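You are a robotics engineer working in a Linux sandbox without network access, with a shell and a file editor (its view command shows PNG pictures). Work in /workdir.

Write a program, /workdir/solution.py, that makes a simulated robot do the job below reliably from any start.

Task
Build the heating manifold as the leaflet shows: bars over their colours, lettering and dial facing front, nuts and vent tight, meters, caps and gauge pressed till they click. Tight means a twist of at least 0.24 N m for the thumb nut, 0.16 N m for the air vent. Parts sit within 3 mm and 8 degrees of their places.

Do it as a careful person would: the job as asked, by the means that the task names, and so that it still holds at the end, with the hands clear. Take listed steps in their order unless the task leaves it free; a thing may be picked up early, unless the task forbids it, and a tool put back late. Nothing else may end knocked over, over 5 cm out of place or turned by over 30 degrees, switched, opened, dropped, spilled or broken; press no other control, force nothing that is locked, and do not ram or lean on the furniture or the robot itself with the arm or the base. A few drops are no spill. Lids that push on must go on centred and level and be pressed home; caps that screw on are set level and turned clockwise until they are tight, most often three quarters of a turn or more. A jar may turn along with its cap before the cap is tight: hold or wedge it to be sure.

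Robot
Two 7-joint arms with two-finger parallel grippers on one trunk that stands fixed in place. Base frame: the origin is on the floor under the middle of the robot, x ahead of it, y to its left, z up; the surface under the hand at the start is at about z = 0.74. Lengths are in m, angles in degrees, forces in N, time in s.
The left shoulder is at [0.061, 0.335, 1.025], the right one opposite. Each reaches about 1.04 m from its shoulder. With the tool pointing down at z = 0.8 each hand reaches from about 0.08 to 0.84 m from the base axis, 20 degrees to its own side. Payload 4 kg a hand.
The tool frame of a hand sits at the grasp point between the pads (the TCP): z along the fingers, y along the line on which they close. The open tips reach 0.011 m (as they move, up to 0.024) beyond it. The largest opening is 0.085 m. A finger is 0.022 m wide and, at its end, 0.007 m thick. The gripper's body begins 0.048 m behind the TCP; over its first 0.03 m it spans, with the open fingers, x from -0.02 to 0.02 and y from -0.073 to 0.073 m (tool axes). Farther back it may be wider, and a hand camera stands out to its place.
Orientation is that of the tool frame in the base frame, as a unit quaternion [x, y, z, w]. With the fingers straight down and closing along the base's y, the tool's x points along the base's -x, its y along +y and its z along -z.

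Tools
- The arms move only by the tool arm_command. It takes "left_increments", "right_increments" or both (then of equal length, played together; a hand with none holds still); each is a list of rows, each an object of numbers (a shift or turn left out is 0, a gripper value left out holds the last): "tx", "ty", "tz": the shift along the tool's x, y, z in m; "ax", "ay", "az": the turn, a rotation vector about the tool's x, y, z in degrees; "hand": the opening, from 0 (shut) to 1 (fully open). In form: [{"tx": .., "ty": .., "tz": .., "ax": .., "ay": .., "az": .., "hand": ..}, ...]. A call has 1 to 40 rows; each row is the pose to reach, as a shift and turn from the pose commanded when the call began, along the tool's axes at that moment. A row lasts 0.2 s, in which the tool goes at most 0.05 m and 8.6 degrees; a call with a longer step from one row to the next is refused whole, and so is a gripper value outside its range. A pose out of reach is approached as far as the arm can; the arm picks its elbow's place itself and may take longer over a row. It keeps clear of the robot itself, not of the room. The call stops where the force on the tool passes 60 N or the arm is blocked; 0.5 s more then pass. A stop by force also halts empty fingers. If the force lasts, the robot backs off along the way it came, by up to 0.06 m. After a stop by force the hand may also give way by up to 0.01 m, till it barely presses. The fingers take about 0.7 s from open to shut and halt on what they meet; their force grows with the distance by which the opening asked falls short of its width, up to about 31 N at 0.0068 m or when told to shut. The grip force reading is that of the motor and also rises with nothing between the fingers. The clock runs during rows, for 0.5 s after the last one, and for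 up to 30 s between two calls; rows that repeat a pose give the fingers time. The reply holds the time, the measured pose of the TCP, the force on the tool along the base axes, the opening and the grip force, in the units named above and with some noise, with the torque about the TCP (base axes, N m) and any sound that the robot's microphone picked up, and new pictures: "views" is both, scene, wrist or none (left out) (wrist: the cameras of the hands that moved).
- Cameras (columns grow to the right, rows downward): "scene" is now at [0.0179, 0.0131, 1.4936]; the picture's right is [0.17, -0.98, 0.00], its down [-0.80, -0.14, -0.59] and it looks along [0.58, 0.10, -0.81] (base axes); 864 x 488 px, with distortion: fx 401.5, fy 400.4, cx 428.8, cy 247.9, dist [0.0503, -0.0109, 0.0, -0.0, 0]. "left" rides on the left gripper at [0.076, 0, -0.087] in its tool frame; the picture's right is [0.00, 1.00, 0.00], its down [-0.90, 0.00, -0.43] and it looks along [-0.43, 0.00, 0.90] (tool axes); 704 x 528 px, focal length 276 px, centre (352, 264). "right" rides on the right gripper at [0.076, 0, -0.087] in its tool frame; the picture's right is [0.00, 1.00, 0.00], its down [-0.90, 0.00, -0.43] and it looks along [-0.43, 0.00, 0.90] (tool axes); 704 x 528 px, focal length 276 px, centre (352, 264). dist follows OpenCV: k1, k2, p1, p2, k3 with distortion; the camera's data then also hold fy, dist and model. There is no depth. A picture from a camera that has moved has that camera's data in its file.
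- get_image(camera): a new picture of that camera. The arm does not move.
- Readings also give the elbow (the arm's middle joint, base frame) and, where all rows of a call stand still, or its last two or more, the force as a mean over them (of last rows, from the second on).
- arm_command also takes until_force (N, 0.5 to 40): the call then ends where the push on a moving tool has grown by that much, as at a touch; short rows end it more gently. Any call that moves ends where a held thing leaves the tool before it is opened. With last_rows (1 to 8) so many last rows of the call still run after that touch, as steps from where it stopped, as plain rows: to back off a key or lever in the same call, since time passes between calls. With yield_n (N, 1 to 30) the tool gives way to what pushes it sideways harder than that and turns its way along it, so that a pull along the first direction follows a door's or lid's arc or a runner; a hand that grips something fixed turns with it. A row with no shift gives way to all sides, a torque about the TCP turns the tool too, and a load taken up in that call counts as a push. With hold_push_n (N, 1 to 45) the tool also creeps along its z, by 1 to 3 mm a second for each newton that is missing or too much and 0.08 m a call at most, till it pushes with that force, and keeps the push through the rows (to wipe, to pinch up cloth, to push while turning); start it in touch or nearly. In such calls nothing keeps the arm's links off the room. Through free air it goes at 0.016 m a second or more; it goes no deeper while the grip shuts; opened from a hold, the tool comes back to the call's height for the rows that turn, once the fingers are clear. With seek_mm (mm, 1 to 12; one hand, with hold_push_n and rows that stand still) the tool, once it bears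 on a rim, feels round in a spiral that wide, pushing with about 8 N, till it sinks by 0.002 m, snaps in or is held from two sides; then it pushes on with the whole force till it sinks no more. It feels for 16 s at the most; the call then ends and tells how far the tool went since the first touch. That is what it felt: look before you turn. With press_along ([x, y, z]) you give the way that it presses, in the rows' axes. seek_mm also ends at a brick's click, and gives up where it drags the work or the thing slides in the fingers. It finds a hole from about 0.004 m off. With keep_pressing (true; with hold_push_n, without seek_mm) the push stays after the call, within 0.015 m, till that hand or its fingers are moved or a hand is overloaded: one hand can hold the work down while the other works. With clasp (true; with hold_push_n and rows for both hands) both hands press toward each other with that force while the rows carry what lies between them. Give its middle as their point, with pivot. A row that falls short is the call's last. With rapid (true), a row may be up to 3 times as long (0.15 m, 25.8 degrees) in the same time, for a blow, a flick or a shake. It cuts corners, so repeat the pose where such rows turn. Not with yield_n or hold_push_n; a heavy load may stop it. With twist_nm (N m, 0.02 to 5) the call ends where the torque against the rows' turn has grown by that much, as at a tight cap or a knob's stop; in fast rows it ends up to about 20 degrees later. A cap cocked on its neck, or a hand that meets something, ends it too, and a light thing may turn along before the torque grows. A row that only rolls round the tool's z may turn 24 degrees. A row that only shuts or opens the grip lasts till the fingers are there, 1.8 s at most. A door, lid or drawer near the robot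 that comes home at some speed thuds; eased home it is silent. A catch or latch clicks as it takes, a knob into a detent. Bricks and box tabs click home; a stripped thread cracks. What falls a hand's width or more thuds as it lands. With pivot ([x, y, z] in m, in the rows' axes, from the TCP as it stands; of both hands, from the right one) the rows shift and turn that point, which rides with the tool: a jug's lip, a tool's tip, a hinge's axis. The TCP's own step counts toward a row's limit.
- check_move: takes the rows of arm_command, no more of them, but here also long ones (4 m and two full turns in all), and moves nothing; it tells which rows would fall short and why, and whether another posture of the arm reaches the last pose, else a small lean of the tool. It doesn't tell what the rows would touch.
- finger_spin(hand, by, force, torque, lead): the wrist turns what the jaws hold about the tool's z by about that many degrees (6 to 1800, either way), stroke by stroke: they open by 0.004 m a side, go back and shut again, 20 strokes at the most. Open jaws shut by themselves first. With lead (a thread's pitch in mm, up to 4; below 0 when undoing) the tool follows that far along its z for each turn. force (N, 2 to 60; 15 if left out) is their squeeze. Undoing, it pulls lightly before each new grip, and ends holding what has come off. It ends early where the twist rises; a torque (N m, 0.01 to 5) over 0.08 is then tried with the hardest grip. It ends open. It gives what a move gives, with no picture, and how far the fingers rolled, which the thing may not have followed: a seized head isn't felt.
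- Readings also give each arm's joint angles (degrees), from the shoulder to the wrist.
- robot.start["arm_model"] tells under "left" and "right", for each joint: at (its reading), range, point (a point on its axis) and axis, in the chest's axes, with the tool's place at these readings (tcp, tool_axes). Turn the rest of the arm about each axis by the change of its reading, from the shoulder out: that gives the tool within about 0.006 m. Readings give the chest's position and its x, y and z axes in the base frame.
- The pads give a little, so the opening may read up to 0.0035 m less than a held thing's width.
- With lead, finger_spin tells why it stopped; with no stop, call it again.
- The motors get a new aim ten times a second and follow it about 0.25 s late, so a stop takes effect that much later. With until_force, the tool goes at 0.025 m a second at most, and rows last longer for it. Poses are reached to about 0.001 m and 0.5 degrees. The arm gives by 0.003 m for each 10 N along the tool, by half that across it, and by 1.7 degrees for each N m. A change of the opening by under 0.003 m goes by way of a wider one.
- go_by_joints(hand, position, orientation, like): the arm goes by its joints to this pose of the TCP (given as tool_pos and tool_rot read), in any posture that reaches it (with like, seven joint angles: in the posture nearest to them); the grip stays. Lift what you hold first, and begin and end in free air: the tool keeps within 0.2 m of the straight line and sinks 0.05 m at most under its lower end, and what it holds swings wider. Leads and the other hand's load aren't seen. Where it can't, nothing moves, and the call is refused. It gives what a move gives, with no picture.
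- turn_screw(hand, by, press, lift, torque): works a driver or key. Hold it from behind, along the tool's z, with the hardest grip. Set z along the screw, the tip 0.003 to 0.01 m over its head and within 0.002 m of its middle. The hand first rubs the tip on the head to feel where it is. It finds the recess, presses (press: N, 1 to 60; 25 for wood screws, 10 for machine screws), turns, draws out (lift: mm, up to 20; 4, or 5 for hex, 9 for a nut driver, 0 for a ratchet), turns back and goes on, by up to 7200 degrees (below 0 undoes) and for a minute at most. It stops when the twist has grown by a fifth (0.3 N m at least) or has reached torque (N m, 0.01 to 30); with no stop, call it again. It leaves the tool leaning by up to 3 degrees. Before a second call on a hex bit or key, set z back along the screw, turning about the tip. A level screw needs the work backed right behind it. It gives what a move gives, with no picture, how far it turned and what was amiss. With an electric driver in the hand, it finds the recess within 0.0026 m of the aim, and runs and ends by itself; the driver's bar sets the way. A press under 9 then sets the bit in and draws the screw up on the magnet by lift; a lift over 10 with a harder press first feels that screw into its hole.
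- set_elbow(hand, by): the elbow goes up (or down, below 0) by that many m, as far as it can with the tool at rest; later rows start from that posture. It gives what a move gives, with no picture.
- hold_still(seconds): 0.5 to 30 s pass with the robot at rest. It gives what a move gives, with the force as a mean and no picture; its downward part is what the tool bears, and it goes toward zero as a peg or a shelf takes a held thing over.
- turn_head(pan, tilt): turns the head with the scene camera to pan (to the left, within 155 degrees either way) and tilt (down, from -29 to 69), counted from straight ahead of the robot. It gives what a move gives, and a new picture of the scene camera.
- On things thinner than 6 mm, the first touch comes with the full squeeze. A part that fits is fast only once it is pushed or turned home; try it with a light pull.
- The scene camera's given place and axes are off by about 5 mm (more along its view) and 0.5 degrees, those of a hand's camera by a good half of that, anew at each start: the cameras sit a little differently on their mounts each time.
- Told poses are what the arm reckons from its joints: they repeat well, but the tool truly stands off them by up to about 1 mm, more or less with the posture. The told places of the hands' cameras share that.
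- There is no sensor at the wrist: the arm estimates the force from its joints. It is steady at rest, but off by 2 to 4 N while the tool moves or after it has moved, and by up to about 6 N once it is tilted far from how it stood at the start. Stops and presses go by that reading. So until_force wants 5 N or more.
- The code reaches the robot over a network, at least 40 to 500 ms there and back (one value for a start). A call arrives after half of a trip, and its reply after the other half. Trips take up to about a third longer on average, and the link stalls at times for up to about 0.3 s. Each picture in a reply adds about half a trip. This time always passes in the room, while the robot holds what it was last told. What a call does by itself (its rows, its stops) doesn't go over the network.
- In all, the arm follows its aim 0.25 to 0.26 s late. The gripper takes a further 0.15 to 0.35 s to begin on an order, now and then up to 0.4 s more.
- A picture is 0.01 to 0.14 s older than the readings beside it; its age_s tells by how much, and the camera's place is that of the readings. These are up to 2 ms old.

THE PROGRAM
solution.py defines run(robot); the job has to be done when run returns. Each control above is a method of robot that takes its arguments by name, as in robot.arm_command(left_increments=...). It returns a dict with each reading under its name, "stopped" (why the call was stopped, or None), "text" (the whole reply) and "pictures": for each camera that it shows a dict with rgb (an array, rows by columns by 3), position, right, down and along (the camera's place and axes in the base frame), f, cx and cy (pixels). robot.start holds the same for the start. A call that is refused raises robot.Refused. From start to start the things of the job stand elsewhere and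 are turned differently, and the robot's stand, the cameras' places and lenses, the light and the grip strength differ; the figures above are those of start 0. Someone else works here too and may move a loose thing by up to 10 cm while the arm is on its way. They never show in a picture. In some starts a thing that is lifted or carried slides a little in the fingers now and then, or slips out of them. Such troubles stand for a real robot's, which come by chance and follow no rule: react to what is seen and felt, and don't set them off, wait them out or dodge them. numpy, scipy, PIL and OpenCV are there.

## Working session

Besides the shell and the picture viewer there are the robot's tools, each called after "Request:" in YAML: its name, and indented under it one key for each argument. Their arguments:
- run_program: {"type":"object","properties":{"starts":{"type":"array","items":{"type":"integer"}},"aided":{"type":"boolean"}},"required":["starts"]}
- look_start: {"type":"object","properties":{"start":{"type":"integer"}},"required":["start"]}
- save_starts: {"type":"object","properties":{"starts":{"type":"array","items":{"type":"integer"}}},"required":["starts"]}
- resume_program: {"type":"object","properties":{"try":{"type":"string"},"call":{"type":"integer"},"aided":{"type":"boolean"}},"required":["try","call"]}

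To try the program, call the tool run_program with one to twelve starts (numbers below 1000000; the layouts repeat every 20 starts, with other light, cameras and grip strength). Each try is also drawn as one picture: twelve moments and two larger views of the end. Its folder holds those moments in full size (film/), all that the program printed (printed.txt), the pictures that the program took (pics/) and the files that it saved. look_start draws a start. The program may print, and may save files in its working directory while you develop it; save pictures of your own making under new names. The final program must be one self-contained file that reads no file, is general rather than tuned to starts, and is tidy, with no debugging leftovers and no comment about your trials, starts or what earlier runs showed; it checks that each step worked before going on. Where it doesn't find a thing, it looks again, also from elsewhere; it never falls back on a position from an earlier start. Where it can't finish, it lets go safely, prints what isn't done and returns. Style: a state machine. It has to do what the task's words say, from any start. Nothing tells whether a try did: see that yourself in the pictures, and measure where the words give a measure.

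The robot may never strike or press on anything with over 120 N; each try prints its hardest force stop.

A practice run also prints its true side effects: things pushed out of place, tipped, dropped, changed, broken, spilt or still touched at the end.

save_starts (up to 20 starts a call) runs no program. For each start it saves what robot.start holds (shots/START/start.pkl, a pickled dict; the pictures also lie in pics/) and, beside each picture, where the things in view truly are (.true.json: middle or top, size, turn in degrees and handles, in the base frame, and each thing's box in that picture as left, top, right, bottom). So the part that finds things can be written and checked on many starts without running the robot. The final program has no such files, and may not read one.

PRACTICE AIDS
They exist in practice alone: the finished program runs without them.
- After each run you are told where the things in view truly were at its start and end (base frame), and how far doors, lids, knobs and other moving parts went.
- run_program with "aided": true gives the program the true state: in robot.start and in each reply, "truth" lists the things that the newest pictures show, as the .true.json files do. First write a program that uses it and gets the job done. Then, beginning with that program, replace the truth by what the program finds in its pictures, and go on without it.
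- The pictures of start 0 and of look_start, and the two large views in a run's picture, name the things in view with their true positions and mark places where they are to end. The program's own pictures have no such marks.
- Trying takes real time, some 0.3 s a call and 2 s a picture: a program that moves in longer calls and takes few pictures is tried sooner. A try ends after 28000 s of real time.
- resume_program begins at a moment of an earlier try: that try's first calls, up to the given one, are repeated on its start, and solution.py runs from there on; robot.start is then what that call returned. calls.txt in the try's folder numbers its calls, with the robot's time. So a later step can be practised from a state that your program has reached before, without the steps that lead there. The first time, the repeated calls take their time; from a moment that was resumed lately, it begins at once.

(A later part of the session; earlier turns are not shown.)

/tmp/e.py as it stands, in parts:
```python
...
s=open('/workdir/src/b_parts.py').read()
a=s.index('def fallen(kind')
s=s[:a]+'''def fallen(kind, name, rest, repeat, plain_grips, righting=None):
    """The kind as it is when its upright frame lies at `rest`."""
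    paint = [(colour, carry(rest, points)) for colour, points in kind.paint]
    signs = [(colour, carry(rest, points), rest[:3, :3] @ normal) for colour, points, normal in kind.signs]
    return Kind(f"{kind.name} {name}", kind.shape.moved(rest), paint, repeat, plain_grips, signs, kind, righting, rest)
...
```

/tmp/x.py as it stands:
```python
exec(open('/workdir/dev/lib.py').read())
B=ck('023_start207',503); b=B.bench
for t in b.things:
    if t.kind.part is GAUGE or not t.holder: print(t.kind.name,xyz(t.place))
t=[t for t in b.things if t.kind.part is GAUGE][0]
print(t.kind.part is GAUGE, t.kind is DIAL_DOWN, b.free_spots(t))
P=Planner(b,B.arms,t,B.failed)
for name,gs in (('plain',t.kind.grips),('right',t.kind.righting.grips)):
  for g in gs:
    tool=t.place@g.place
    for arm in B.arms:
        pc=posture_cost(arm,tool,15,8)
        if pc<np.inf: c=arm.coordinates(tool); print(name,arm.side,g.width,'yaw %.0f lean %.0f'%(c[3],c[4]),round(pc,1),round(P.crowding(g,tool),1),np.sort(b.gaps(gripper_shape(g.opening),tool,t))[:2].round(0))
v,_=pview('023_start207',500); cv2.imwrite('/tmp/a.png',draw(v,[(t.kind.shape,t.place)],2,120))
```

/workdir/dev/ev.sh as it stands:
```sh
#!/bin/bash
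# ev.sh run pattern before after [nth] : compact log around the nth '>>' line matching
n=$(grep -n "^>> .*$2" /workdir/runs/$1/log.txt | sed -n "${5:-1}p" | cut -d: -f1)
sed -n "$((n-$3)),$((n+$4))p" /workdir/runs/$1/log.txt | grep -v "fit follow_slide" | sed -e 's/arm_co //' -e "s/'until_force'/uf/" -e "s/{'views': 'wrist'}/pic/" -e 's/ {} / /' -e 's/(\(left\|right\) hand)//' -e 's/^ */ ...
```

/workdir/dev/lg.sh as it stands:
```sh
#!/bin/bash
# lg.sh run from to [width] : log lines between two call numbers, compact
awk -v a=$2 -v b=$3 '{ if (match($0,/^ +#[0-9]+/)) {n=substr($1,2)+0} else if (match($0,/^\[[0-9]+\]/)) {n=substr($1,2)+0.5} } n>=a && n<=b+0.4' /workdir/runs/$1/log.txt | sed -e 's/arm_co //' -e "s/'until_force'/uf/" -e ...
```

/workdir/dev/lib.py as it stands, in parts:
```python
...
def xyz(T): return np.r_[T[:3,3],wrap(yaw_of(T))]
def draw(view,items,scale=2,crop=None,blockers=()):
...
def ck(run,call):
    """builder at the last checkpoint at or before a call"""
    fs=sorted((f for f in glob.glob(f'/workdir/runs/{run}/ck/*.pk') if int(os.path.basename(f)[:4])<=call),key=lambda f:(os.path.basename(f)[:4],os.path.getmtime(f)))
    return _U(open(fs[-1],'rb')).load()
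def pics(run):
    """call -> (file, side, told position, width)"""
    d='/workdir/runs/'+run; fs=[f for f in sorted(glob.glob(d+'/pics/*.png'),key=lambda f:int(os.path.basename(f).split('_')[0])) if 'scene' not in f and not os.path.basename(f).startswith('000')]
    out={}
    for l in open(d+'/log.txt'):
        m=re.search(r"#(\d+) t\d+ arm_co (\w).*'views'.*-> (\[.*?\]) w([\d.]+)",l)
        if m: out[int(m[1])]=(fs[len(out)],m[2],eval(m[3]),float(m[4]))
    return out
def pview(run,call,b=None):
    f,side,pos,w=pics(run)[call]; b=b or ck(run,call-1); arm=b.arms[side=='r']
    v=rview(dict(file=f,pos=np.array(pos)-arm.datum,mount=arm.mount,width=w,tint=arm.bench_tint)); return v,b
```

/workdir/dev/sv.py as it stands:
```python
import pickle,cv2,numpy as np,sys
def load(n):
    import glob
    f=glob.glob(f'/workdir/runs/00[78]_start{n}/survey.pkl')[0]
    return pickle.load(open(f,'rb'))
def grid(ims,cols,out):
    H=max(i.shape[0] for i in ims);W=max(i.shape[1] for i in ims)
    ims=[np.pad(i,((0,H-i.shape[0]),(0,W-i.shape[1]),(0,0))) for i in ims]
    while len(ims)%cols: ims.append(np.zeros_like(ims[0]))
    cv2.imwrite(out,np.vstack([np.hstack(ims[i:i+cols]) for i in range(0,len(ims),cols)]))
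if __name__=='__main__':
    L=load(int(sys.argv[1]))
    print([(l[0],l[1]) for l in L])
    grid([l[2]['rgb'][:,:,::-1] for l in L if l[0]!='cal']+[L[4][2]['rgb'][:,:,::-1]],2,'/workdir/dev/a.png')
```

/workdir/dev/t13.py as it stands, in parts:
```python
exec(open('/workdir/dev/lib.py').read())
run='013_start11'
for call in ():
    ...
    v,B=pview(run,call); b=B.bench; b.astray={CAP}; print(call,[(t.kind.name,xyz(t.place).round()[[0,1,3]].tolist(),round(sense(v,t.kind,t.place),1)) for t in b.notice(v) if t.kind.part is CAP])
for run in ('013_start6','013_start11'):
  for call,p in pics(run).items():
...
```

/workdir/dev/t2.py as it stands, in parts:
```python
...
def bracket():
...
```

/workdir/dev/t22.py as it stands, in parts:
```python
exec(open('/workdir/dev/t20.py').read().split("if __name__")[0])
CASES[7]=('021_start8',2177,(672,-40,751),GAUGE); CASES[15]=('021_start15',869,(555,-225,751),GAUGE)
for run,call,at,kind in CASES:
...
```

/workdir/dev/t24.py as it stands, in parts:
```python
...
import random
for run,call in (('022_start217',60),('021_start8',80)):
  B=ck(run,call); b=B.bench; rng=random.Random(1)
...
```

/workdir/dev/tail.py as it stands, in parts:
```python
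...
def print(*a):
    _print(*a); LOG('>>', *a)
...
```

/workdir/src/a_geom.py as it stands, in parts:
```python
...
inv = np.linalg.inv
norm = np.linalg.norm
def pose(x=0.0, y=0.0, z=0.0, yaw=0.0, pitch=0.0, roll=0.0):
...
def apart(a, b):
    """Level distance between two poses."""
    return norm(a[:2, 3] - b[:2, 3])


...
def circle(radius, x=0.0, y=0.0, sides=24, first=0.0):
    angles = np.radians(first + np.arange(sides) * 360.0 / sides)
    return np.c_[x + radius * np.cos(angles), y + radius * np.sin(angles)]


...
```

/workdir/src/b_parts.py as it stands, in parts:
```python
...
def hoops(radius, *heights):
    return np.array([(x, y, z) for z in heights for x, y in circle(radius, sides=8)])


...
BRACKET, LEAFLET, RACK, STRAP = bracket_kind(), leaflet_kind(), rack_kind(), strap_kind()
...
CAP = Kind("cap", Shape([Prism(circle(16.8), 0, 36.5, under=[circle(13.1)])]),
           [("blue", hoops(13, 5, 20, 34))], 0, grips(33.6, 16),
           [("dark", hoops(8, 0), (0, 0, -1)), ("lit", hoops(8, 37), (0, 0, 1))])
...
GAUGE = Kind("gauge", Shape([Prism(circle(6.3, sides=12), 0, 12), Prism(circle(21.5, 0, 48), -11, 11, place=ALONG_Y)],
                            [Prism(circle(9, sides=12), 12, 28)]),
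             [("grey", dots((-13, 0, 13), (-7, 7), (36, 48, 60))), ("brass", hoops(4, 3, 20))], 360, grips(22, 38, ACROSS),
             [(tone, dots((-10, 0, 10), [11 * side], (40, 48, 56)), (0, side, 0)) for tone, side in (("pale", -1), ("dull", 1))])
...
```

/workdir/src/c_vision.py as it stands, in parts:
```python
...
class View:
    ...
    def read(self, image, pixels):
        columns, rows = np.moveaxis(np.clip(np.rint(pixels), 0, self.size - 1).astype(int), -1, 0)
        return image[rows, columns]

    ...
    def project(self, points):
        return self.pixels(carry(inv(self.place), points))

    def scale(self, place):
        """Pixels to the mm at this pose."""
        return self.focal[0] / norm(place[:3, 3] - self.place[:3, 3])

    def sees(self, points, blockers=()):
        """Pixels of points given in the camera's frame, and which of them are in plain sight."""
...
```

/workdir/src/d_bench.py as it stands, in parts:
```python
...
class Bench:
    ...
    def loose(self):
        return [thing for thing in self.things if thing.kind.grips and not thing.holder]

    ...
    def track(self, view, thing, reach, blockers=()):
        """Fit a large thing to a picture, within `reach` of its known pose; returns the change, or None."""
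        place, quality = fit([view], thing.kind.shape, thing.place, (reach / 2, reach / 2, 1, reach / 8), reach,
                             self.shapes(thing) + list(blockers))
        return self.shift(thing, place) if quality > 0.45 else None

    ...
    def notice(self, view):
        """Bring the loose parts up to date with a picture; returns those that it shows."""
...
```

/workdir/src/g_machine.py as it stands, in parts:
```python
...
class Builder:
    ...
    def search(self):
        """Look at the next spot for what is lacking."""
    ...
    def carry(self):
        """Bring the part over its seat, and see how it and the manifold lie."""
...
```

View /tmp/a.png

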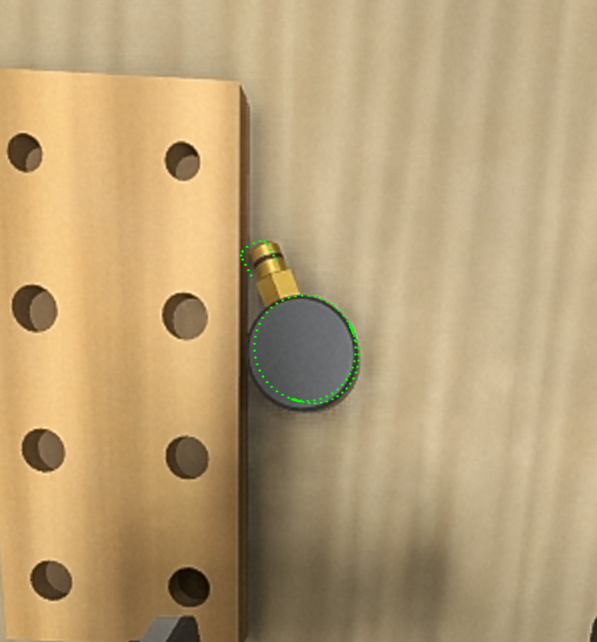

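```bash
cd /workdir; python3 /tmp/x.py | awk '$3>50 || ($5!=301 && $5!=121)' | tail -n +7 | grep "lean -\?0 " | head -20; bash dev/lg.sh 023_start207 59 84 150 | grep -v "^#.*n1 \|^#.*n2 "
```

```text
plain right 43 yaw 326 lean 0 5.5 inf [ -3. 119.]
plain right 43 yaw 96 lean 0 2.2 inf [ -7. 116.]
plain right 43 yaw 146 lean -0 0.4 inf [ -3. 119.]
plain right 43 yaw 276 lean 0 2.3 inf [ -7. 116.]
plain right 69.5 yaw 211 lean 0 0.2 inf [ -7. 108.]
#59 t170 l n20 pic -> [518.7,333,825.2] w85.3 F[-0.2,0.8,1] g0 T0.0 j3,7 8,-4   
plan strap 1 left strap [518.6,333.4,740,11.2,0] hand yaw 191 lean 0  cpu 0.4
[59] grasp strap 1
#61 t174 l n3 -> [518.3,333,783.5] w32.9 F[1.2,1.3,-0.2] g0 T0.0 j3,7 7,-4   
#62 t176 l n5 {uf: 12} -> [518.6,333.7,767.2] w32.9 F[-0.3,0.4,0.1] g0 T-0.02 j3,7 7,-4   
#64 t179 l n4 -> [518.5,334.2,789.7] w20.1 F[0.6,-0.5,-1.9] g33 T-0.04 j3,7 7,-4   
[64] carry strap 1
#65 t181 l n7 pic -> [477.4,236.7,882.4] w20.1 F[-0.1,-0.3,-1.4] g33 T-0.03 j3,7 2,1   
fit follow_slide d [-0.4,0.1,1.6,0,1.7] at [477,236.5,861] q0.84
fit follow_slide d [-0.4,0.2,-2.7,0,1] at [477,236.5,860.4] q0.84
fit follow_slide d [-0.6,0.2,-6.7,0,0.1] at [476.8,236.5,859.4] q0.75
fit follow_slide d [-1.6,-0.4,-1.8,-0,0.4] at [475.9,237.3,849.5] q0.44
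fit track d [0.2,-0.1,-0.1,0,0] at [449.9,114.9,740] q0.72
[65] seat strap 1
#66 t183 l n3 -> [476.9,237.8,863.2] w20.1 F[0.2,0.1,-1] g32 T-0.06 j3,7 2,1   
#67 t186 l n14 {uf: 8} -> [476.5,237.2,833.3] w20.1 F[-0.2,0.5,3.1] g33 T-0.07 j3,7 2,1   
[67] release strap 1
#69 t190 l n4 -> [476.7,236.9,849] w33.2 F[-0.4,0.3,-1.3] g0 T-0.21 j3,7 2,0   
#70 t192 l n4 -> [476.3,236.8,873.1] w33.2 F[-0.4,0.5,1] g0 T-0.13 j3,7 2,0   
[71] inspect strap 1
match strap [0.3,-0.1,-1.1,-0.1]
[71] choose strap 1
plan strap 2 left strap [686.3,131.5,740,166.4,0] hand yaw 166 lean 0  cpu 0.0
[71] approach strap 2
#72 t197 l n11 pic -> [686.6,131.2,804.7] w85.3 F[1.1,1.2,-0.5] g0 T0.02 j3,7 2,-3   
plan strap 2 left strap [685.4,131.3,740,166.4,0] hand yaw 166 lean -0  cpu 0.6
[72] grasp strap 2
#75 t202 l n5 {uf: 12} -> [685.8,130.4,766.5] w32.9 F[1.4,0.6,-0.9] g0 T-0.04 j3,7 2,-3   
#77 t205 l n4 -> [686.1,131,789.3] w20.1 F[0,1.3,-0.4] g33 T-0.23 j3,7 2,-3   
[77] carry strap 2
#78 t208 l n10 pic -> [424.3,-6.8,882.6] w20.1 F[0.6,0.5,-1] g33 T0.04 j3,7 1,-29   
fit follow_slide d [1.5,0,0.1,0,0.1] at [425.8,-7.2,862.7] q0.76
fit follow_slide d [1.4,0.1,-4.5,0,0.1] at [425.6,-7.1,862.3] q0.79
fit follow_slide d [1,-0.4,-0.5,0,1.5] at [425.4,-6.6,853.4] q0.50
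fit follow_slide d [0.6,-0.6,-1.4,-0,1.1] at [425,-6.4,849.2] q0.41
fit track d [-0.1,-0.5,0.1,0,0] at [449.5,115.1,740.1] q0.67
[78] seat strap 2
#79 t210 l n3 -> [424.6,-7,863.2] w20.1 F[0.7,1.1,-0.3] g33 T-0.04 j3,7 1,-30   
#80 t213 l n14 {uf: 8} -> [423.8,-8,837.8] w20.1 F[-1.2,1.8,1.7] g33 T0.0 j3,7 1,-30 @ 13 : TOUCH  
[80] release strap 2
#82 t216 l n4 -> [424.4,-7.7,855.7] w33.2 F[-0.3,1.1,0.5] g0 T-0.01 j3,7 1,-30   
#83 t218 l n4 -> [424.3,-7.5,872.7] w33.2 F[0.4,1.1,-0.2] g0 T-0.15 j3,7 1,-30   
```

```bash
cd /workdir; bash dev/ev.sh 023_start214 "strap 2: the strap is not" 6 105 1 130 | grep -v "^#[0-9]* t[0-9]* . n[12] \[" | head -110
```

```text
[70] choose strap 1
plan strap 2 left strap [324,407,740,92.4,0] hand yaw 272 lean 20  
[70] approach strap 2
#71 t179 r n19 [350.9,-360.9,1070.7] w85.1 F[-0.3,-0.3,0.7] g0   
#72 t179 set_el r n0 {'by': 0.3} [351.3,-360.6,1070.6] w85.1 F[-0.8,-0.3,0.7] g0   
#73 t184 l n20 pic [322,428.4,808.4] w84.7 F[-0.3,0.3,-0.6] g0   
>> strap 2: the strap is not where it was
plan strap 2 left strap [324,407,740,92.4,0] hand yaw 272 lean 20  
[73] choose strap 2
plan strap 2 left strap [271.4,416.9,740,81.2,0] hand yaw 261 lean 20  
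[73] approach strap 2
#74 t186 l n3 pic [274.8,438.2,808.5] w84.7 F[-0.2,-0.6,0.9] g0   
>> strap 2: the strap is not where it was
plan strap 2 left strap [271.4,416.9,740,81.2,0] hand yaw 261 lean 20  
[74] choose strap 2
plan strap 2 left strap [240.6,422.1,740,74.1,0] hand yaw 254 lean 20  
[74] approach strap 2
#75 t189 l n2 pic [246.8,441.6,807.5] w84.7 F[-0.3,0.8,-0.6] g0   
plan strap 2 left strap [241.4,422.9,740,74.4,0] hand yaw 254 lean 20  
[75] grasp strap 2
#78 t195 l n6 {uf: 12} [243.7,429.3,769] w33.1 F[0.4,0.1,1.2] g0   
#80 t198 l n4 [243.2,429,791.2] w20.1 F[0.5,0.8,-0.8] g29   
[80] carry strap 2
#81 t203 l n25 [438.6,145,874.2] w20.1 F[-0.7,2.7,-1.3] g29   
#82 t205 l n7 pic [478.7,86.4,884.4] w20.1 F[0.8,-0.8,-1.6] g28   
fit track d [0.3,-0.2,0.1,0.2,0] at [595.9,44.9,740.3] q0.74
[82] seat strap 2
#83 t206 l n3 [476.9,86.6,865.4] w20.1 F[-0.7,0.2,-2.2] g29   
#84 t208 l n14 {uf: 8} [477.4,86.5,861.7] w20.1 F[-0.9,-0.7,-0.4] g28 @ 5 : TOUCH  
#85 t225 l n5 {'hold_push_n': 12,'seek_mm': 4,'press_along': [0.34,0,0.94],'views': 'wrist'} [477.9,85.5,861.4] w20.1 F[3.5,2.3,5.
#86 t227 l n5 [476.5,85,883.8] w20.1 F[0.6,-0.3,-3] g29   
>> strap 2: it does not go on
[86] recover strap 2
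[87] set_down strap 2
#88 t234 l n27 [280.3,364.9,933.6] w20.1 F[1,-0.1,-1.3] g29   
#89 t236 l n8 pic [241.3,423.1,926.7] w20.1 F[-1.2,-0.7,-0.9] g29   
#90 t240 l n16 [241.3,421.5,777.2] w20.1 F[-0.7,0.9,0.5] g30   
#91 t241 l n5 {uf: 8} [241.8,423.6,769.4] w20.1 F[0.3,0.3,2.2] g28   
#93 t244 l n4 [243.2,430.3,789.1] w33.1 F[-0.7,-0.8,-0.3] g0   
#94 t246 l n10 [242.4,430.6,922] w33.1 F[0.1,-1.1,0.6] g0   
#95 t248 l n1 pic [242.4,430.6,922] w85.1 F[-0.2,-1.3,0.7] g0   
[95] choose strap 2
[95] search strap 2
#96 t252 l n19 pic [596.8,44.6,910.1] w85.1 F[1.2,0.8,0.8] g0   
lacking [] missing [] leaflet [790.9,40.5] 
strap [241.4,422.9,740,74.4,0]
[96] choose strap 2
plan strap 2 left strap [241.4,422.9,740,74.4,0] hand yaw 254 lean 20  
[96] approach strap 2
#97 t259 l n22 pic [246.3,442.9,808.5] w85.1 F[1.3,0.3,0.3] g0   
plan strap 2 left strap [242.2,423.5,740,74.4,0] hand yaw 254 lean 20  
[97] grasp strap 2
#100 t266 l n6 {uf: 12} [243.4,429.8,769.5] w32.7 F[1.6,0.8,1.5] g0   
#102 t268 l n4 [244.2,429.7,791.8] w20.1 F[0.9,0.3,-0.2] g29   
[102] carry strap 2
#103 t272 l n16 pic [484,99,883.5] w20.1 F[-0.5,1,-0.3] g29   
fit track d [0.5,-0.6,-0.5,-0.1,0] at [595.9,45.7,739.8] q0.67
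[103] seat strap 2
#104 t273 l n3 [482.2,100.2,865.2] w20.1 F[0.3,-1.1,-0.8] g29   
#105 t276 l n14 {uf: 8} [483.8,99.2,835.3] w20.1 F[-1.3,0.2,4.4] g28   
[105] release strap 2
#107 t280 l n4 [486.5,106.1,853.7] w33.1 F[-0.8,0.5,0.8] g0   
#108 t281 l n4 [486.6,106.4,873.6] w33.1 F[-0.9,0,0.5] g0   
#109 t282 l n1 pic [486.6,106.4,873.7] w85.1 F[-0.6,-0.3,0.5] g0   
[109] inspect strap 2
match strap [-0.4,-1.1,0.3,0.1]
[109] choose strap 2
plan thumb nut 1 left thumb nut [510.4,434.8,740,-0,0] hand yaw 165 lean -10  
[109] approach thumb nut 1
#110 t287 l n19 pic [499.1,437.2,807.7] w85.1 F[0.3,0.7,-0.1] g0   
plan thumb nut 1 left thumb nut [510.1,434.3,740,0,0] hand yaw 165 lean -10  
[110] grasp thumb nut 1
#113 t291 l n5 {uf: 12} [506.4,434.5,768.9] w44.5 F[1.3,0.6,0.5] g0   
#115 t294 l n4 [507.2,435,791.3] w31.2 F[-0.1,0.6,-0.9] g29   
[115] carry thumb nut 1
#116 t298 l n14 pic [705.4,-2.8,895.1] w31.2 F[-1.7,1.3,0.2] g30   
fit track d [-1,0.7,0,0,0] at [596.5,44.6,739.9] q0.53
[116] seat thumb nut 1
#117 t299 l n3 [709.3,-1.8,878.2] w31.2 F[-1.5,0.1,0.2] g29   
```

```bash
cd /workdir; bash dev/lg.sh 023_start214 82 86 250 | grep -v "^#8[346]"; bash dev/lg.sh 023_start214 103 103 150; cat > /tmp/x.py <<'E'
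exec(open('/workdir/dev/lib.py').read())
ims=[]
for k in (75,82,85,103):
    v,B=pview('023_start214',k)
    items=[(B.plan.thing.kind.shape,v.tool@B.held)] if B.held is not None else [(STRAP.shape,ck('023_start214',75).plan.thing.place)]
    ims.append(cv2.resize(draw(v,items+[(BRACKET.shape,B.bench.bracket.place)]*(k>75),1.0),None,fx=1,fy=1))
cv2.imwrite('/tmp/a.png',np.vstack([np.hstack(ims[:2]),np.hstack(ims[2:])]))
E
python3 /tmp/x.py
```

```text
#82 t205 l n7 pic -> [478.7,86.4,884.4] w20.1 F[0.8,-0.8,-1.6] g28 T-0.17 j3,7 -23,48   
fit follow_slide d [0.8,0.1,-0.2,-0,0.3] at [481,92,865.4] q0.54
fit follow_slide d [0.8,-0,-1.8,0,2.5] at [480.9,91.4,861.9] q0.57
fit follow_slide d [3.7,-0.4,-5.1,-0,2.9] at [479.8,87.7,859] q0.44
fit follow_slide d [1.4,-0.1,-0.6,-0,2.1] at [480.9,91.2,850.6] q0.18
fit track d [0.3,-0.2,0.1,0.2,0] at [595.9,44.9,740.3] q0.74
[82] seat strap 2
#85 t225 l n5 {'hold_push_n': 12,'seek_mm': 4,'press_along': [0.34,0,0.94],'views': 'wrist'} -> [477.9,85.5,861.4] w20.1 F[3.5,2.3,5.8] g29 T-0.19 j3,7 -22,46  {'the left tool went since the first touch': [0.0007,-0.0007,0]} 
fit follow_slide d [0.5,0.1,-0.7,0,1.1] at [480.2,91.3,843] q0.48
fit follow_slide d [0.9,0,-1.9,0,2.6] at [480,90.5,839] q0.59
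fit follow_slide d [2.8,0.1,-10.7,-0,0.4] at [478,86.1,841.6] q0.89
fit follow_slide d [1.7,-0.1,-0.7,-0,2.8] at [480,90.2,827.6] q0.18
fit follow_slide d [0.3,0,-0.8,-0,0.4] at [477.8,85.6,842.2] q0.88
>> strap 2: it does not go on
#103 t272 l n16 pic -> [484,99,883.5] w20.1 F[-0.5,1,-0.3] g29 T-0.11 j3,7 8,-65   
fit follow_slide d [-0.8,0.3,0.6,-0,0.2] at [481.1,91.6,864.3] q0.81
fit follow_slide d [0.9,0.2,-3.3,-0,0.7] at [482.2,94.4,862.4] q0.54
fit follow_slide d [-3.2,0.3,-4.2,-0,4] at [480.9,91,859.7] q0.41
fit follow_slide d [-0.2,-0.1,-0.4,-0,0.9] at [481.2,92.6,850.1] q0.09
fit track d [0.5,-0.6,-0.5,-0.1,0] at [595.9,45.7,739.8] q0.67
```

View /tmp/a.png

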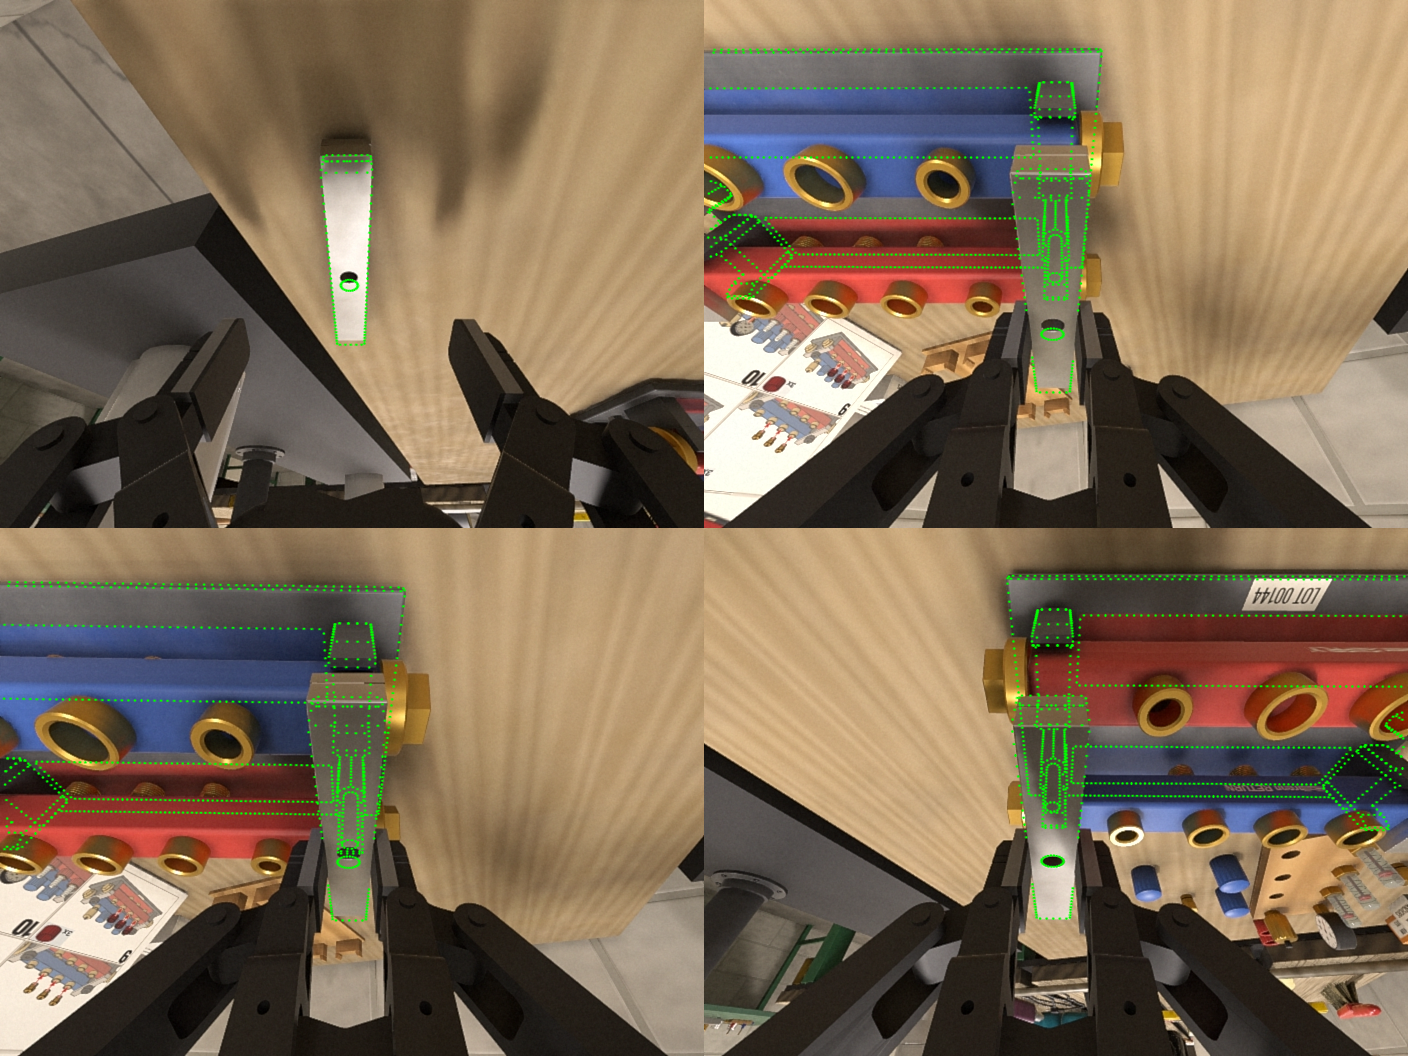

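```bash
cd /workdir; bash dev/ev.sh 023_start202 "air vent: the manifold" 14 12 1 130 | grep -v "^#[0-9]* t[0-9]* . n[12] \["; echo; bash dev/ev.sh 023_start202 "gauge: the manifold" 12 16 1 130 | grep -v "^#[0-9]* t[0-9]* . n[12] \["; python3 - <<'E'
import glob,re,collections
for f in sorted(glob.glob('/workdir/runs/023_*/log.txt')):
    q=[float(m[1]) for l in open(f) if (m:=re.search(r'fit track.* q([\d.]+)',l))]
    print(f.split('/')[-2],' '.join('%d'%(100*x) for x in q))
E
```

```text
fit track d [0.2,0.7,0.4,0.1,0] at [552.8,-33,781] q0.83
[325] seat air vent
#326 t975 r n3 [621.6,-3.1,889] w30.7 F[-1.2,-1.2,-0.4] g36   
#327 t977 r n8 {uf: 8} [621.9,-2.6,874.1] w30.7 F[-1,-4.4,4.1] g36   
[327] release air vent
#329 t980 r n6 [622,-1.3,909.4] w44.9 F[-1.7,-0.5,0.5] g0   
#331 t983 r n1 pic [621.9,-1.5,924.4] w84.8 F[-0.5,-1.6,0.3] g0   
[331] inspect air vent
match air vent [0.2,1.7,4.4,0]
#332 t986 r n10 pic [623.1,-2,908.3] w84.8 F[-0.1,-1.3,1.5] g0   
fit track d [-0.6,-1.8,-0,-0.1,0] at [553,-34.9,781] q0.44
>> air vent: the manifold is not where it was
[332] recover air vent
#334 t988 r n1 pic [622.7,-2.2,923.5] w84.8 F[0.4,-1.9,2.6] g0   
[334] choose air vent
[334] search air vent
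#335 t991 r n11 pic [570.9,-74,910.5] w84.8 F[0.5,0.1,0.8] g0   
lacking [] missing [] leaflet [836.2,-93.8] 
[335] choose air vent
[335] inspect air vent
match air vent [0.4,0.5,1,-0]
[335] regrip air vent
#336 t996 r n4 pic [621.1,-2.1,929.3] w84.8 F[0,-1.7,0.3] g0   

[464] press gauge
[464] release gauge
#466 t1325 r n5 [639,-93.7,908.8] w34.8 F[-0.1,-0.5,1.3] g0   
#467 t1328 r n4 [639.2,-93.9,922.8] w34.8 F[-0.7,-0.3,1.2] g0   
#468 t1329 r n1 pic [639.2,-93.9,922.8] w84.8 F[-0.5,-0.5,0.7] g0   
[468] inspect gauge
match gauge [-2.6,0,0.5,0.1]
#469 t1332 r n14 pic [657.4,-85.1,903] w84.8 F[-0.5,-0.4,1.4] g0   
fit track d [1,-0.8,0.1,0.1,0] at [589.2,-116.5,780.7] q0.44
>> gauge: the manifold is not where it was
[469] recover gauge
#470 t1334 r n3 [657.5,-85.3,918.6] w84.8 F[-1.4,-0.3,1.1] g0   
#471 t1335 r n1 pic [657.5,-85.3,918.1] w84.8 F[-1.2,-0.9,1] g0   
[471] choose gauge
[471] search gauge
#472 t1338 r n12 pic [569.6,-75,911.5] w84.8 F[-0.2,-0.8,0.7] g0   
lacking [] missing ['bracket'] leaflet [836.2,-93.8] 
[472] choose gauge
[472] search gauge
#473 t1345 r n2 pic [596.2,-93.4,909.6] w84.8 F[-0.7,0.5,0.9] g0   
lacking [] missing [] leaflet [836.2,-93.8] 
[473] choose gauge
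[473] inspect gauge
match gauge [1.2,-0.2,-1,0.2]
[473] choose gauge
[473] finish 
023_start200 75 69 76 67 76 67 85 72 84 89 85 87 75 77 80 78 84 82 86 91
023_start202 66 59 66 66 67 61 86 87 90 63 74 87 82 83 44 79 79 80 78 86 81 82 44
023_start203 77 49 77 70 60 65 69 90 89 81 81 81 60 68 83 82 83 77 88 89 91
023_start206 70 59 68 59 63 67 76 65 85 84 83 84 75 69 72 80 73 74 81 82 79 86
023_start207 78 68 72 67 73 72 81 90 70 87 87 88 89 79 79 81 85 86 83
023_start208 70 66 70 73 70 70 75 91 92 90 89 92 89 84 89 83 87 90 93 88 55
023_start209 83 78 72 81 70 59 80 85 89 76 82 79 86 87 90 78 81 82 84 89 83 73
023_start211 61 54 66 56 57 56 68 91 82 75 89 87 70 76 77 77 82 85 83 88
023_start212 77 63 73 75 68 68 71 70 80 83 84 85 75 75 73 73 82 85 87 89 89 86
023_start214 76 56 82 74 67 53 57 81 82 69 84 84 85 65 86 83 87 85 89 90 86
023_start215 71 65 73 57 71 63 81 90 83 86 48 89 76 82 78 81 84 82 87 87
023_start219 65 68 77 66 65 61 75 89 78 81 81 82 88 65 63 65 62 68 74 73 74 77 76 78
```

```bash
cd /workdir; f(){ grep -v "^#[0-9]* t[0-9]* . n[0-9]* \[\|^#.*set_el\|choose\|^fit\|^lacking \[\] missing \[\]" | sed -e 's/ F\[.*\] g[0-9]*//' -e 's/leaflet.*//' -e 's/; the commanded.*//'; }; bash dev/ev.sh 023_start200 "cap 1: stopped" 2 175 1 110 | f | head -75
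```

```text
[265] carry cap 1
#266 t855 l n12 pic [610.2,-22.6,889.5] w0.0 @ 9 : the held thing left the tool  
>> cap 1: stopped in row 9 : the held thing left the tool
[266] recover cap 1
#269 t860 l n1 pic [606.3,-27.6,904.5] w85.2   
[269] search cap 1
#271 t868 r n13 pic [606.2,-28.6,900.4] w85.2   
#272 t873 r n16 pic [606.8,-28.7,898.5] w85.2   
lacking ['cap'] missing [] 
cap [484.8,-359.6,740,0,0]
cap [557.1,-239.5,740,-0,0]
[272] search cap 1
#274 t883 r n16 pic [583.7,-103.6,897.8] w85.2   
cap [484.8,-359.6,740,0,0]
cap [557.1,-239.5,740,-0,0]
cap on its side [585.3,-145.6,740,91.3,0]
plan cap 1 right cap on its side [585.3,-145.6,740,91.3,0] hand yaw 271 lean -45 RELAY cap[360,-110,740,30,0] 
[274] approach cap 1
#275 t889 r n20 pic [586.8,-197,805.6] w85.2   
plan cap 1 right cap on its side [584.5,-140.1,740,-88.2,0] hand yaw 272 lean 0 RELAY cap on its side[360,110,
[275] grasp cap 1
#280 t903 r n8 {uf: 12} [584.9,-140.8,766.8] w47.2   
[282] set_down cap 1
#283 t911 r n13 pic [360.7,108.6,793.5] w33.2   
#285 t915 r n4 {uf: 8} [359.5,112.3,769.1] w33.2   
#289 t922 r n1 pic [359.8,111.6,818.4] w85.2   
plan cap 1 left cap on its side [360,110,740,-120,0] hand yaw 240 lean 45 RELAY cap[360,-110,740,0,0] 
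[289] approach cap 1
#292 t934 l n21 pic [387.8,154.7,805.7] w85.2   
plan cap 1 left cap on its side [356,106.3,740,59.9,0] hand yaw 60 lean 45 RELAY cap[360,-110,740,0,0] 
[292] grasp cap 1
#297 t952 l n8 {uf: 12} [349.5,94.5,768.6] w47.2   
[299] set_down cap 1
#300 t962 l n23 pic [372.3,-109.6,798.8] w33.2   
#302 t965 l n4 {uf: 8} [372.8,-110.5,776.6] w33.2   
#307 t975 l n1 pic [396.2,-110.5,812.5] w85.2   
plan cap 1 left cap [360,-110,740,0,0] hand yaw 120 lean 0  
[307] approach cap 1
#308 t982 l n30 pic [360.6,-109.7,824.6] w85.2   
>> cap 1: the cap is not where it was
plan cap 1 left cap [360,-110,740,0,0] hand yaw 120 lean 0  
plan cap 1 left cap upside down [360.9,-110.1,740,-165,0] hand yaw 15 lean -45 RELAY cap on its side[360,110,7
[308] approach cap 1
#310 t992 l n27 pic [409.4,-96.9,809.9] w85.2   
plan cap 1 left cap upside down [359.8,-111,740,-165,0] hand yaw 15 lean -45 RELAY cap on its side[360,-110,74
[310] grasp cap 1
#313 t1000 l n8 {uf: 12} [372.4,-108,772.7] w47.2   
[315] set_down cap 1
#317 t1013 l n8 pic [376.7,-110.3,794.5] w34.4   
#319 t1017 l n5 {uf: 8} [375.5,-110.2,768.8] w34.4   
#323 t1023 l n1 pic [399.4,-110.1,817.2] w85.2   
plan cap 1 left cap on its side [360,-110,740,0,0] hand yaw 0 lean 30 RELAY cap[360,-110,740,30,0] 
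[323] approach cap 1
#325 t1034 l n10 pic [323.1,-110.4,816.5] w85.2   
plan cap 1 left cap on its side [365.3,-108.2,740,-179.9,0] hand yaw 0 lean -45 RELAY cap[360,110,740,-30,0] 
[325] grasp cap 1
#329 t1045 l n8 {uf: 12} [378.4,-108.2,769] w47.2   
[331] set_down cap 1
#332 t1057 l n35 pic [370.8,103.7,798.2] w34.0   
#334 t1061 l n4 {uf: 8} [371,103.4,776.4] w34.0 @ 4 : TOUCH  
#339 t1069 l n1 pic [391.7,91.6,814.1] w84.8   
plan cap 1 left cap [360,110,740,-30,0] hand yaw 150 lean 0  
[339] approach cap 1
#340 t1072 l n8 pic [360.2,110.3,824.9] w84.8   
>> cap 1: the cap is not where it was
plan cap 1 left cap [360,110,740,-30,0] hand yaw 150 lean 0  
plan cap 1 right cap upside down [359.9,109.8,740,165,0] hand yaw 345 lean -45 RELAY cap on its side[360,-110,
[340] approach cap 1
#345 t1090 r n11 pic [408.6,96.7,809.8] w85.2   
plan cap 1 right cap upside down [358.2,110.2,740,165,0] hand yaw 165 lean 45 RELAY cap on its side[360,110,74
[345] grasp cap 1
#350 t1110 r n8 {uf: 12} [371.4,106.7,772.2] w47.2   
[352] set_down cap 1
#355 t1125 r n12 pic [375.2,109.6,794.6] w34.0   
#357 t1128 r n4 {uf: 8} [376.5,110.1,770] w34.0   
```

```bash
cd /workdir; cat > /tmp/x.py <<'E'
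exec(open('/workdir/dev/lib.py').read())
ims=[]; P=pics('023_start200'); print([k for k in P if 355<k<400])
for k,at in ((274,(585,-143)),(275,(585,-143)),(289,(358,108)),(292,(358,108)),(308,(360,-110)),(325,(363,-109)),(340,(360,110)),([k for k in P if k>362][0],(360,110))):
    v,B=pview('023_start200',k); at=(*at,757); px,sh=v.sees(carry(inv(v.place),[at])); r=int(40*v.scale(pose(*at)))
    b=B.bench; b.astray={CAP}; F=[t for t in b.notice(v) if apart(t.place,pose(*at))<20]
    im=cv2.getRectSubPix(v.rgb[:,:,::-1].copy(),(2*r,2*r),tuple(map(float,px[0]))); im=cv2.resize(im,(180,180),interpolation=cv2.INTER_CUBIC)
    light=v.lab[...,0]/np.median(v.lab[...,0][v.colours['bench']])
    for t in F:
        for col,pts,nrm in t.kind.signs:
            pts=carry(t.place,pts); s=v.place[:3,3]-pts.mean(0); c=s@t.place[:3,:3]@nrm/norm(s)
            if c>0.05: print(k,t.kind.name,xyz(t.place)[3].round(),col,'cos %.2f'%c,v.read(light,v.project(pts)).round(2),'body',np.median(v.read(light,v.project(carry(t.place,t.kind.paint[0][1])))).round(2))
    cv2.putText(im,str(k),(2,12),0,0.45,(0,255,255),1); ims.append(im)
cv2.imwrite('/tmp/a.png',np.hstack(ims))
E
python3 /tmp/x.py
```

```text
[362, 363, 370, 377, 381, 387, 394, 398]
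274 cap on its side 91.0 dark cos 0.15 [0.18 0.19 0.27 0.28 0.28 0.23 0.22 0.2 ] body 0.53
275 cap on its side -88.0 dark cos 0.26 [0.2  0.13 0.15 0.28 0.4  0.25 0.1  0.1 ] body 0.67
289 cap on its side 60.0 dark cos 0.38 [0.35 0.32 0.3  0.27 0.27 0.27 0.31 0.33] body 0.46
292 cap on its side 60.0 dark cos 0.93 [0.36 0.35 0.3  0.29 0.25 0.28 0.32 0.32] body 0.36
308 cap upside down 0.0 dark cos 0.88 [0.07 0.11 0.1  0.11 0.02 0.02 0.02 0.05] body 0.31
325 cap on its side -180.0 dark cos 0.80 [0.39 0.38 0.32 0.25 0.22 0.24 0.27 0.32] body 0.48
340 cap upside down -30.0 dark cos 0.88 [0.07 0.07 0.06 0.03 0.02 0.02 0.06 0.06] body 0.32
363 cap on its side -0.0 lit cos 0.81 [0.42 0.37 0.31 0.26 0.25 0.29 0.36 0.41] body 0.48
```

View /tmp/a.png

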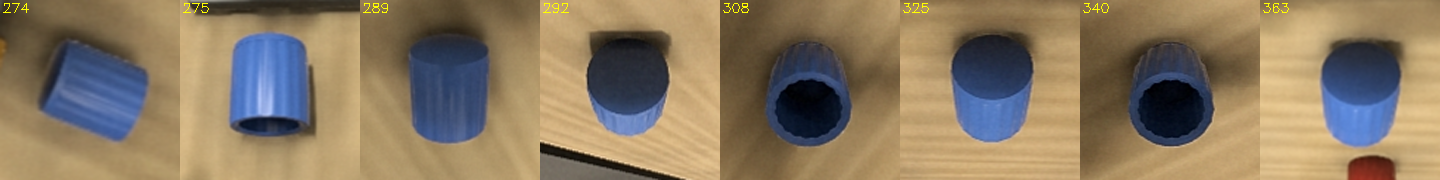

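```bash
cd /workdir; cat > dev/t26.py <<'E'
# ends of caps, faces of gauges: brightness statistics
exec(open('/workdir/dev/lib.py').read())
rows=[];ims=[]
disc=lambda rs,z: np.vstack([hoops(r,z)@pose(yaw=22*i)[:3,:3] for i,r in enumerate(rs)])
for run,lo,hi in (('023_start200',270,400),('013_start11',195,300),('013_start6',195,300),('021_start8',330,700),('021_start15',340,600)):
    for k in pics(run):
        if not lo<k<hi: continue
        try: v,B=pview(run,k)
        except Exception as e: continue
        if B.held is not None: continue
        b=B.bench; b.astray={CAP}
        near=[t for t in b.loose() if t.kind.part is CAP and t.kind is not CAP]
        if not near and k%5: continue
        for t in b.notice(v):
            if t.kind.part is not CAP: continue
            for z,n in ((0,-1),(37,1)):
                pts=carry(t.place@(t.kind.rest if t.kind.rest is not None else pose()),disc((4,8,11,14.5),z)); nrm=(t.place@(t.kind.rest if t.kind.rest is not None else pose()))[:3,2]*n
                s=v.place[:3,3]-pts.mean(0); c=s@nrm/norm(s)
                if c>0.15:
                    L=v.read(v.lab[...,0],v.project(pts)); a,m,bb=np.percentile(L,(12,50,88)); ref=np.median(v.lab[...,0][v.colours['bench']])
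                    inner=np.median(L[:16]); rim=np.median(L[24:])
                    px=v.project(pts.mean(0)); r=int(24*v.scale(t.place))+1
                    im=cv2.resize(cv2.getRectSubPix(v.rgb[:,:,::-1].copy(),(2*r,2*r),tuple(map(float,px))),(76,76),interpolation=cv2.INTER_CUBIC)
                    rows.append((a/bb,inner/rim,c,im,t.kind is CAP))
rows=[r for i,r in enumerate(rows) if not r[4] or i%4==0 or r[0]<0.7]
rows.sort(key=lambda r:r[0])
for a,q,c,im,_ in rows[:90]:
    im=np.vstack([im,np.zeros((12,76,3),np.uint8)]); cv2.putText(im,'%d %d c%d'%(100*a,100*q,100*c),(0,86),0,0.33,(0,255,255),1); ims.append(im)
while len(ims)%18: ims.append(ims[0]*0)
cv2.imwrite('/tmp/a.png',np.vstack([np.hstack(ims[i:i+18]) for i in range(0,len(ims),18)])); print(len(rows))
E
timeout 570 python3 dev/t26.py
```

```text
62
```

View /tmp/a.png

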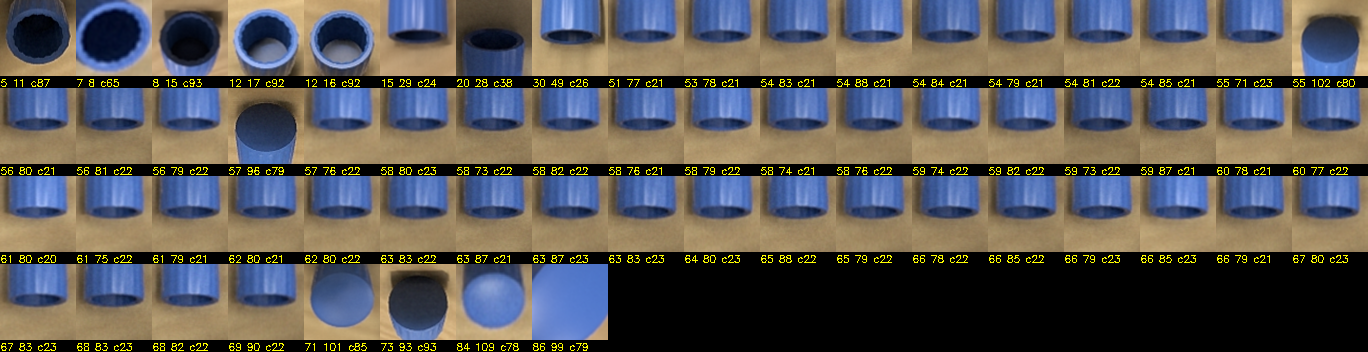

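```bash
cd /workdir; cat > dev/t27.py <<'E'
exec(open('/workdir/dev/lib.py').read())
rows=[];ims=[]
def add(v,t,tag):
    P=t.place@(t.kind.rest if t.kind.rest is not None else pose())
    for side in (-1,1):
        ring=lambda r:[(x,11*side,z) for x,z in circle(r,0,48,8)]
        pts=carry(P,ring(6)+ring(12)+ring(20.5)); nrm=P[:3,1]*side; s=v.place[:3,3]-pts.mean(0); c=s@nrm/norm(s)
        px,sh=v.sees(carry(inv(v.place),pts))
        if c>0.15 and sh.all() and v.scale(P)>1.0:
            L=v.read(v.lab[...,0],px); ref=np.median(v.lab[...,0][v.colours['bench']]); r=int(30*v.scale(P@pose(z=48)))+1
            im=cv2.resize(cv2.getRectSubPix(v.rgb[:,:,::-1].copy(),(2*r,2*r),tuple(map(float,px.mean(0)))),(76,76),interpolation=cv2.INTER_CUBIC)
            rows.append((side,np.median(L[:16])/ref,np.median(L[:16])/np.median(L[16:]),c,im))
for run in [os.path.basename(d) for d in sorted(glob.glob('/workdir/runs/023_*'))]:
    ks=sorted(pics(run)); n=len(rows)
    for k in ks[-7:]:
        v,B=pview(run,k)
        for t in ck(run,k).bench.things:
            if t.kind.part is GAUGE and len(rows)<n+4: add(v,t,k)
for run,lo in (('021_start8',2177),('021_start15',869)):
    for k in [k for k in pics(run) if lo<k<lo+20]:
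        v,B=pview(run,k); b=B.bench; b.astray={GAUGE}
        for t in b.notice(v):
            if t.kind.part is GAUGE: add(v,t,k)
rows.sort(key=lambda r:r[:2])
for sd,a,q,c,im in rows[:54]:
    im=np.vstack([im,np.zeros((12,76,3),np.uint8)]); cv2.putText(im,'%s%d %d c%d'%('DB'[sd>0],100*a,100*q,100*c),(0,86),0,0.3,(0,255,255),1); ims.append(im)
while len(ims)%18: ims.append(ims[0]*0)
cv2.imwrite('/tmp/a.png',np.vstack([np.hstack(ims[i:i+18]) for i in range(0,len(ims),18)])); print(len(rows))
E
timeout 570 python3 dev/t27.py
```

```text
8
```

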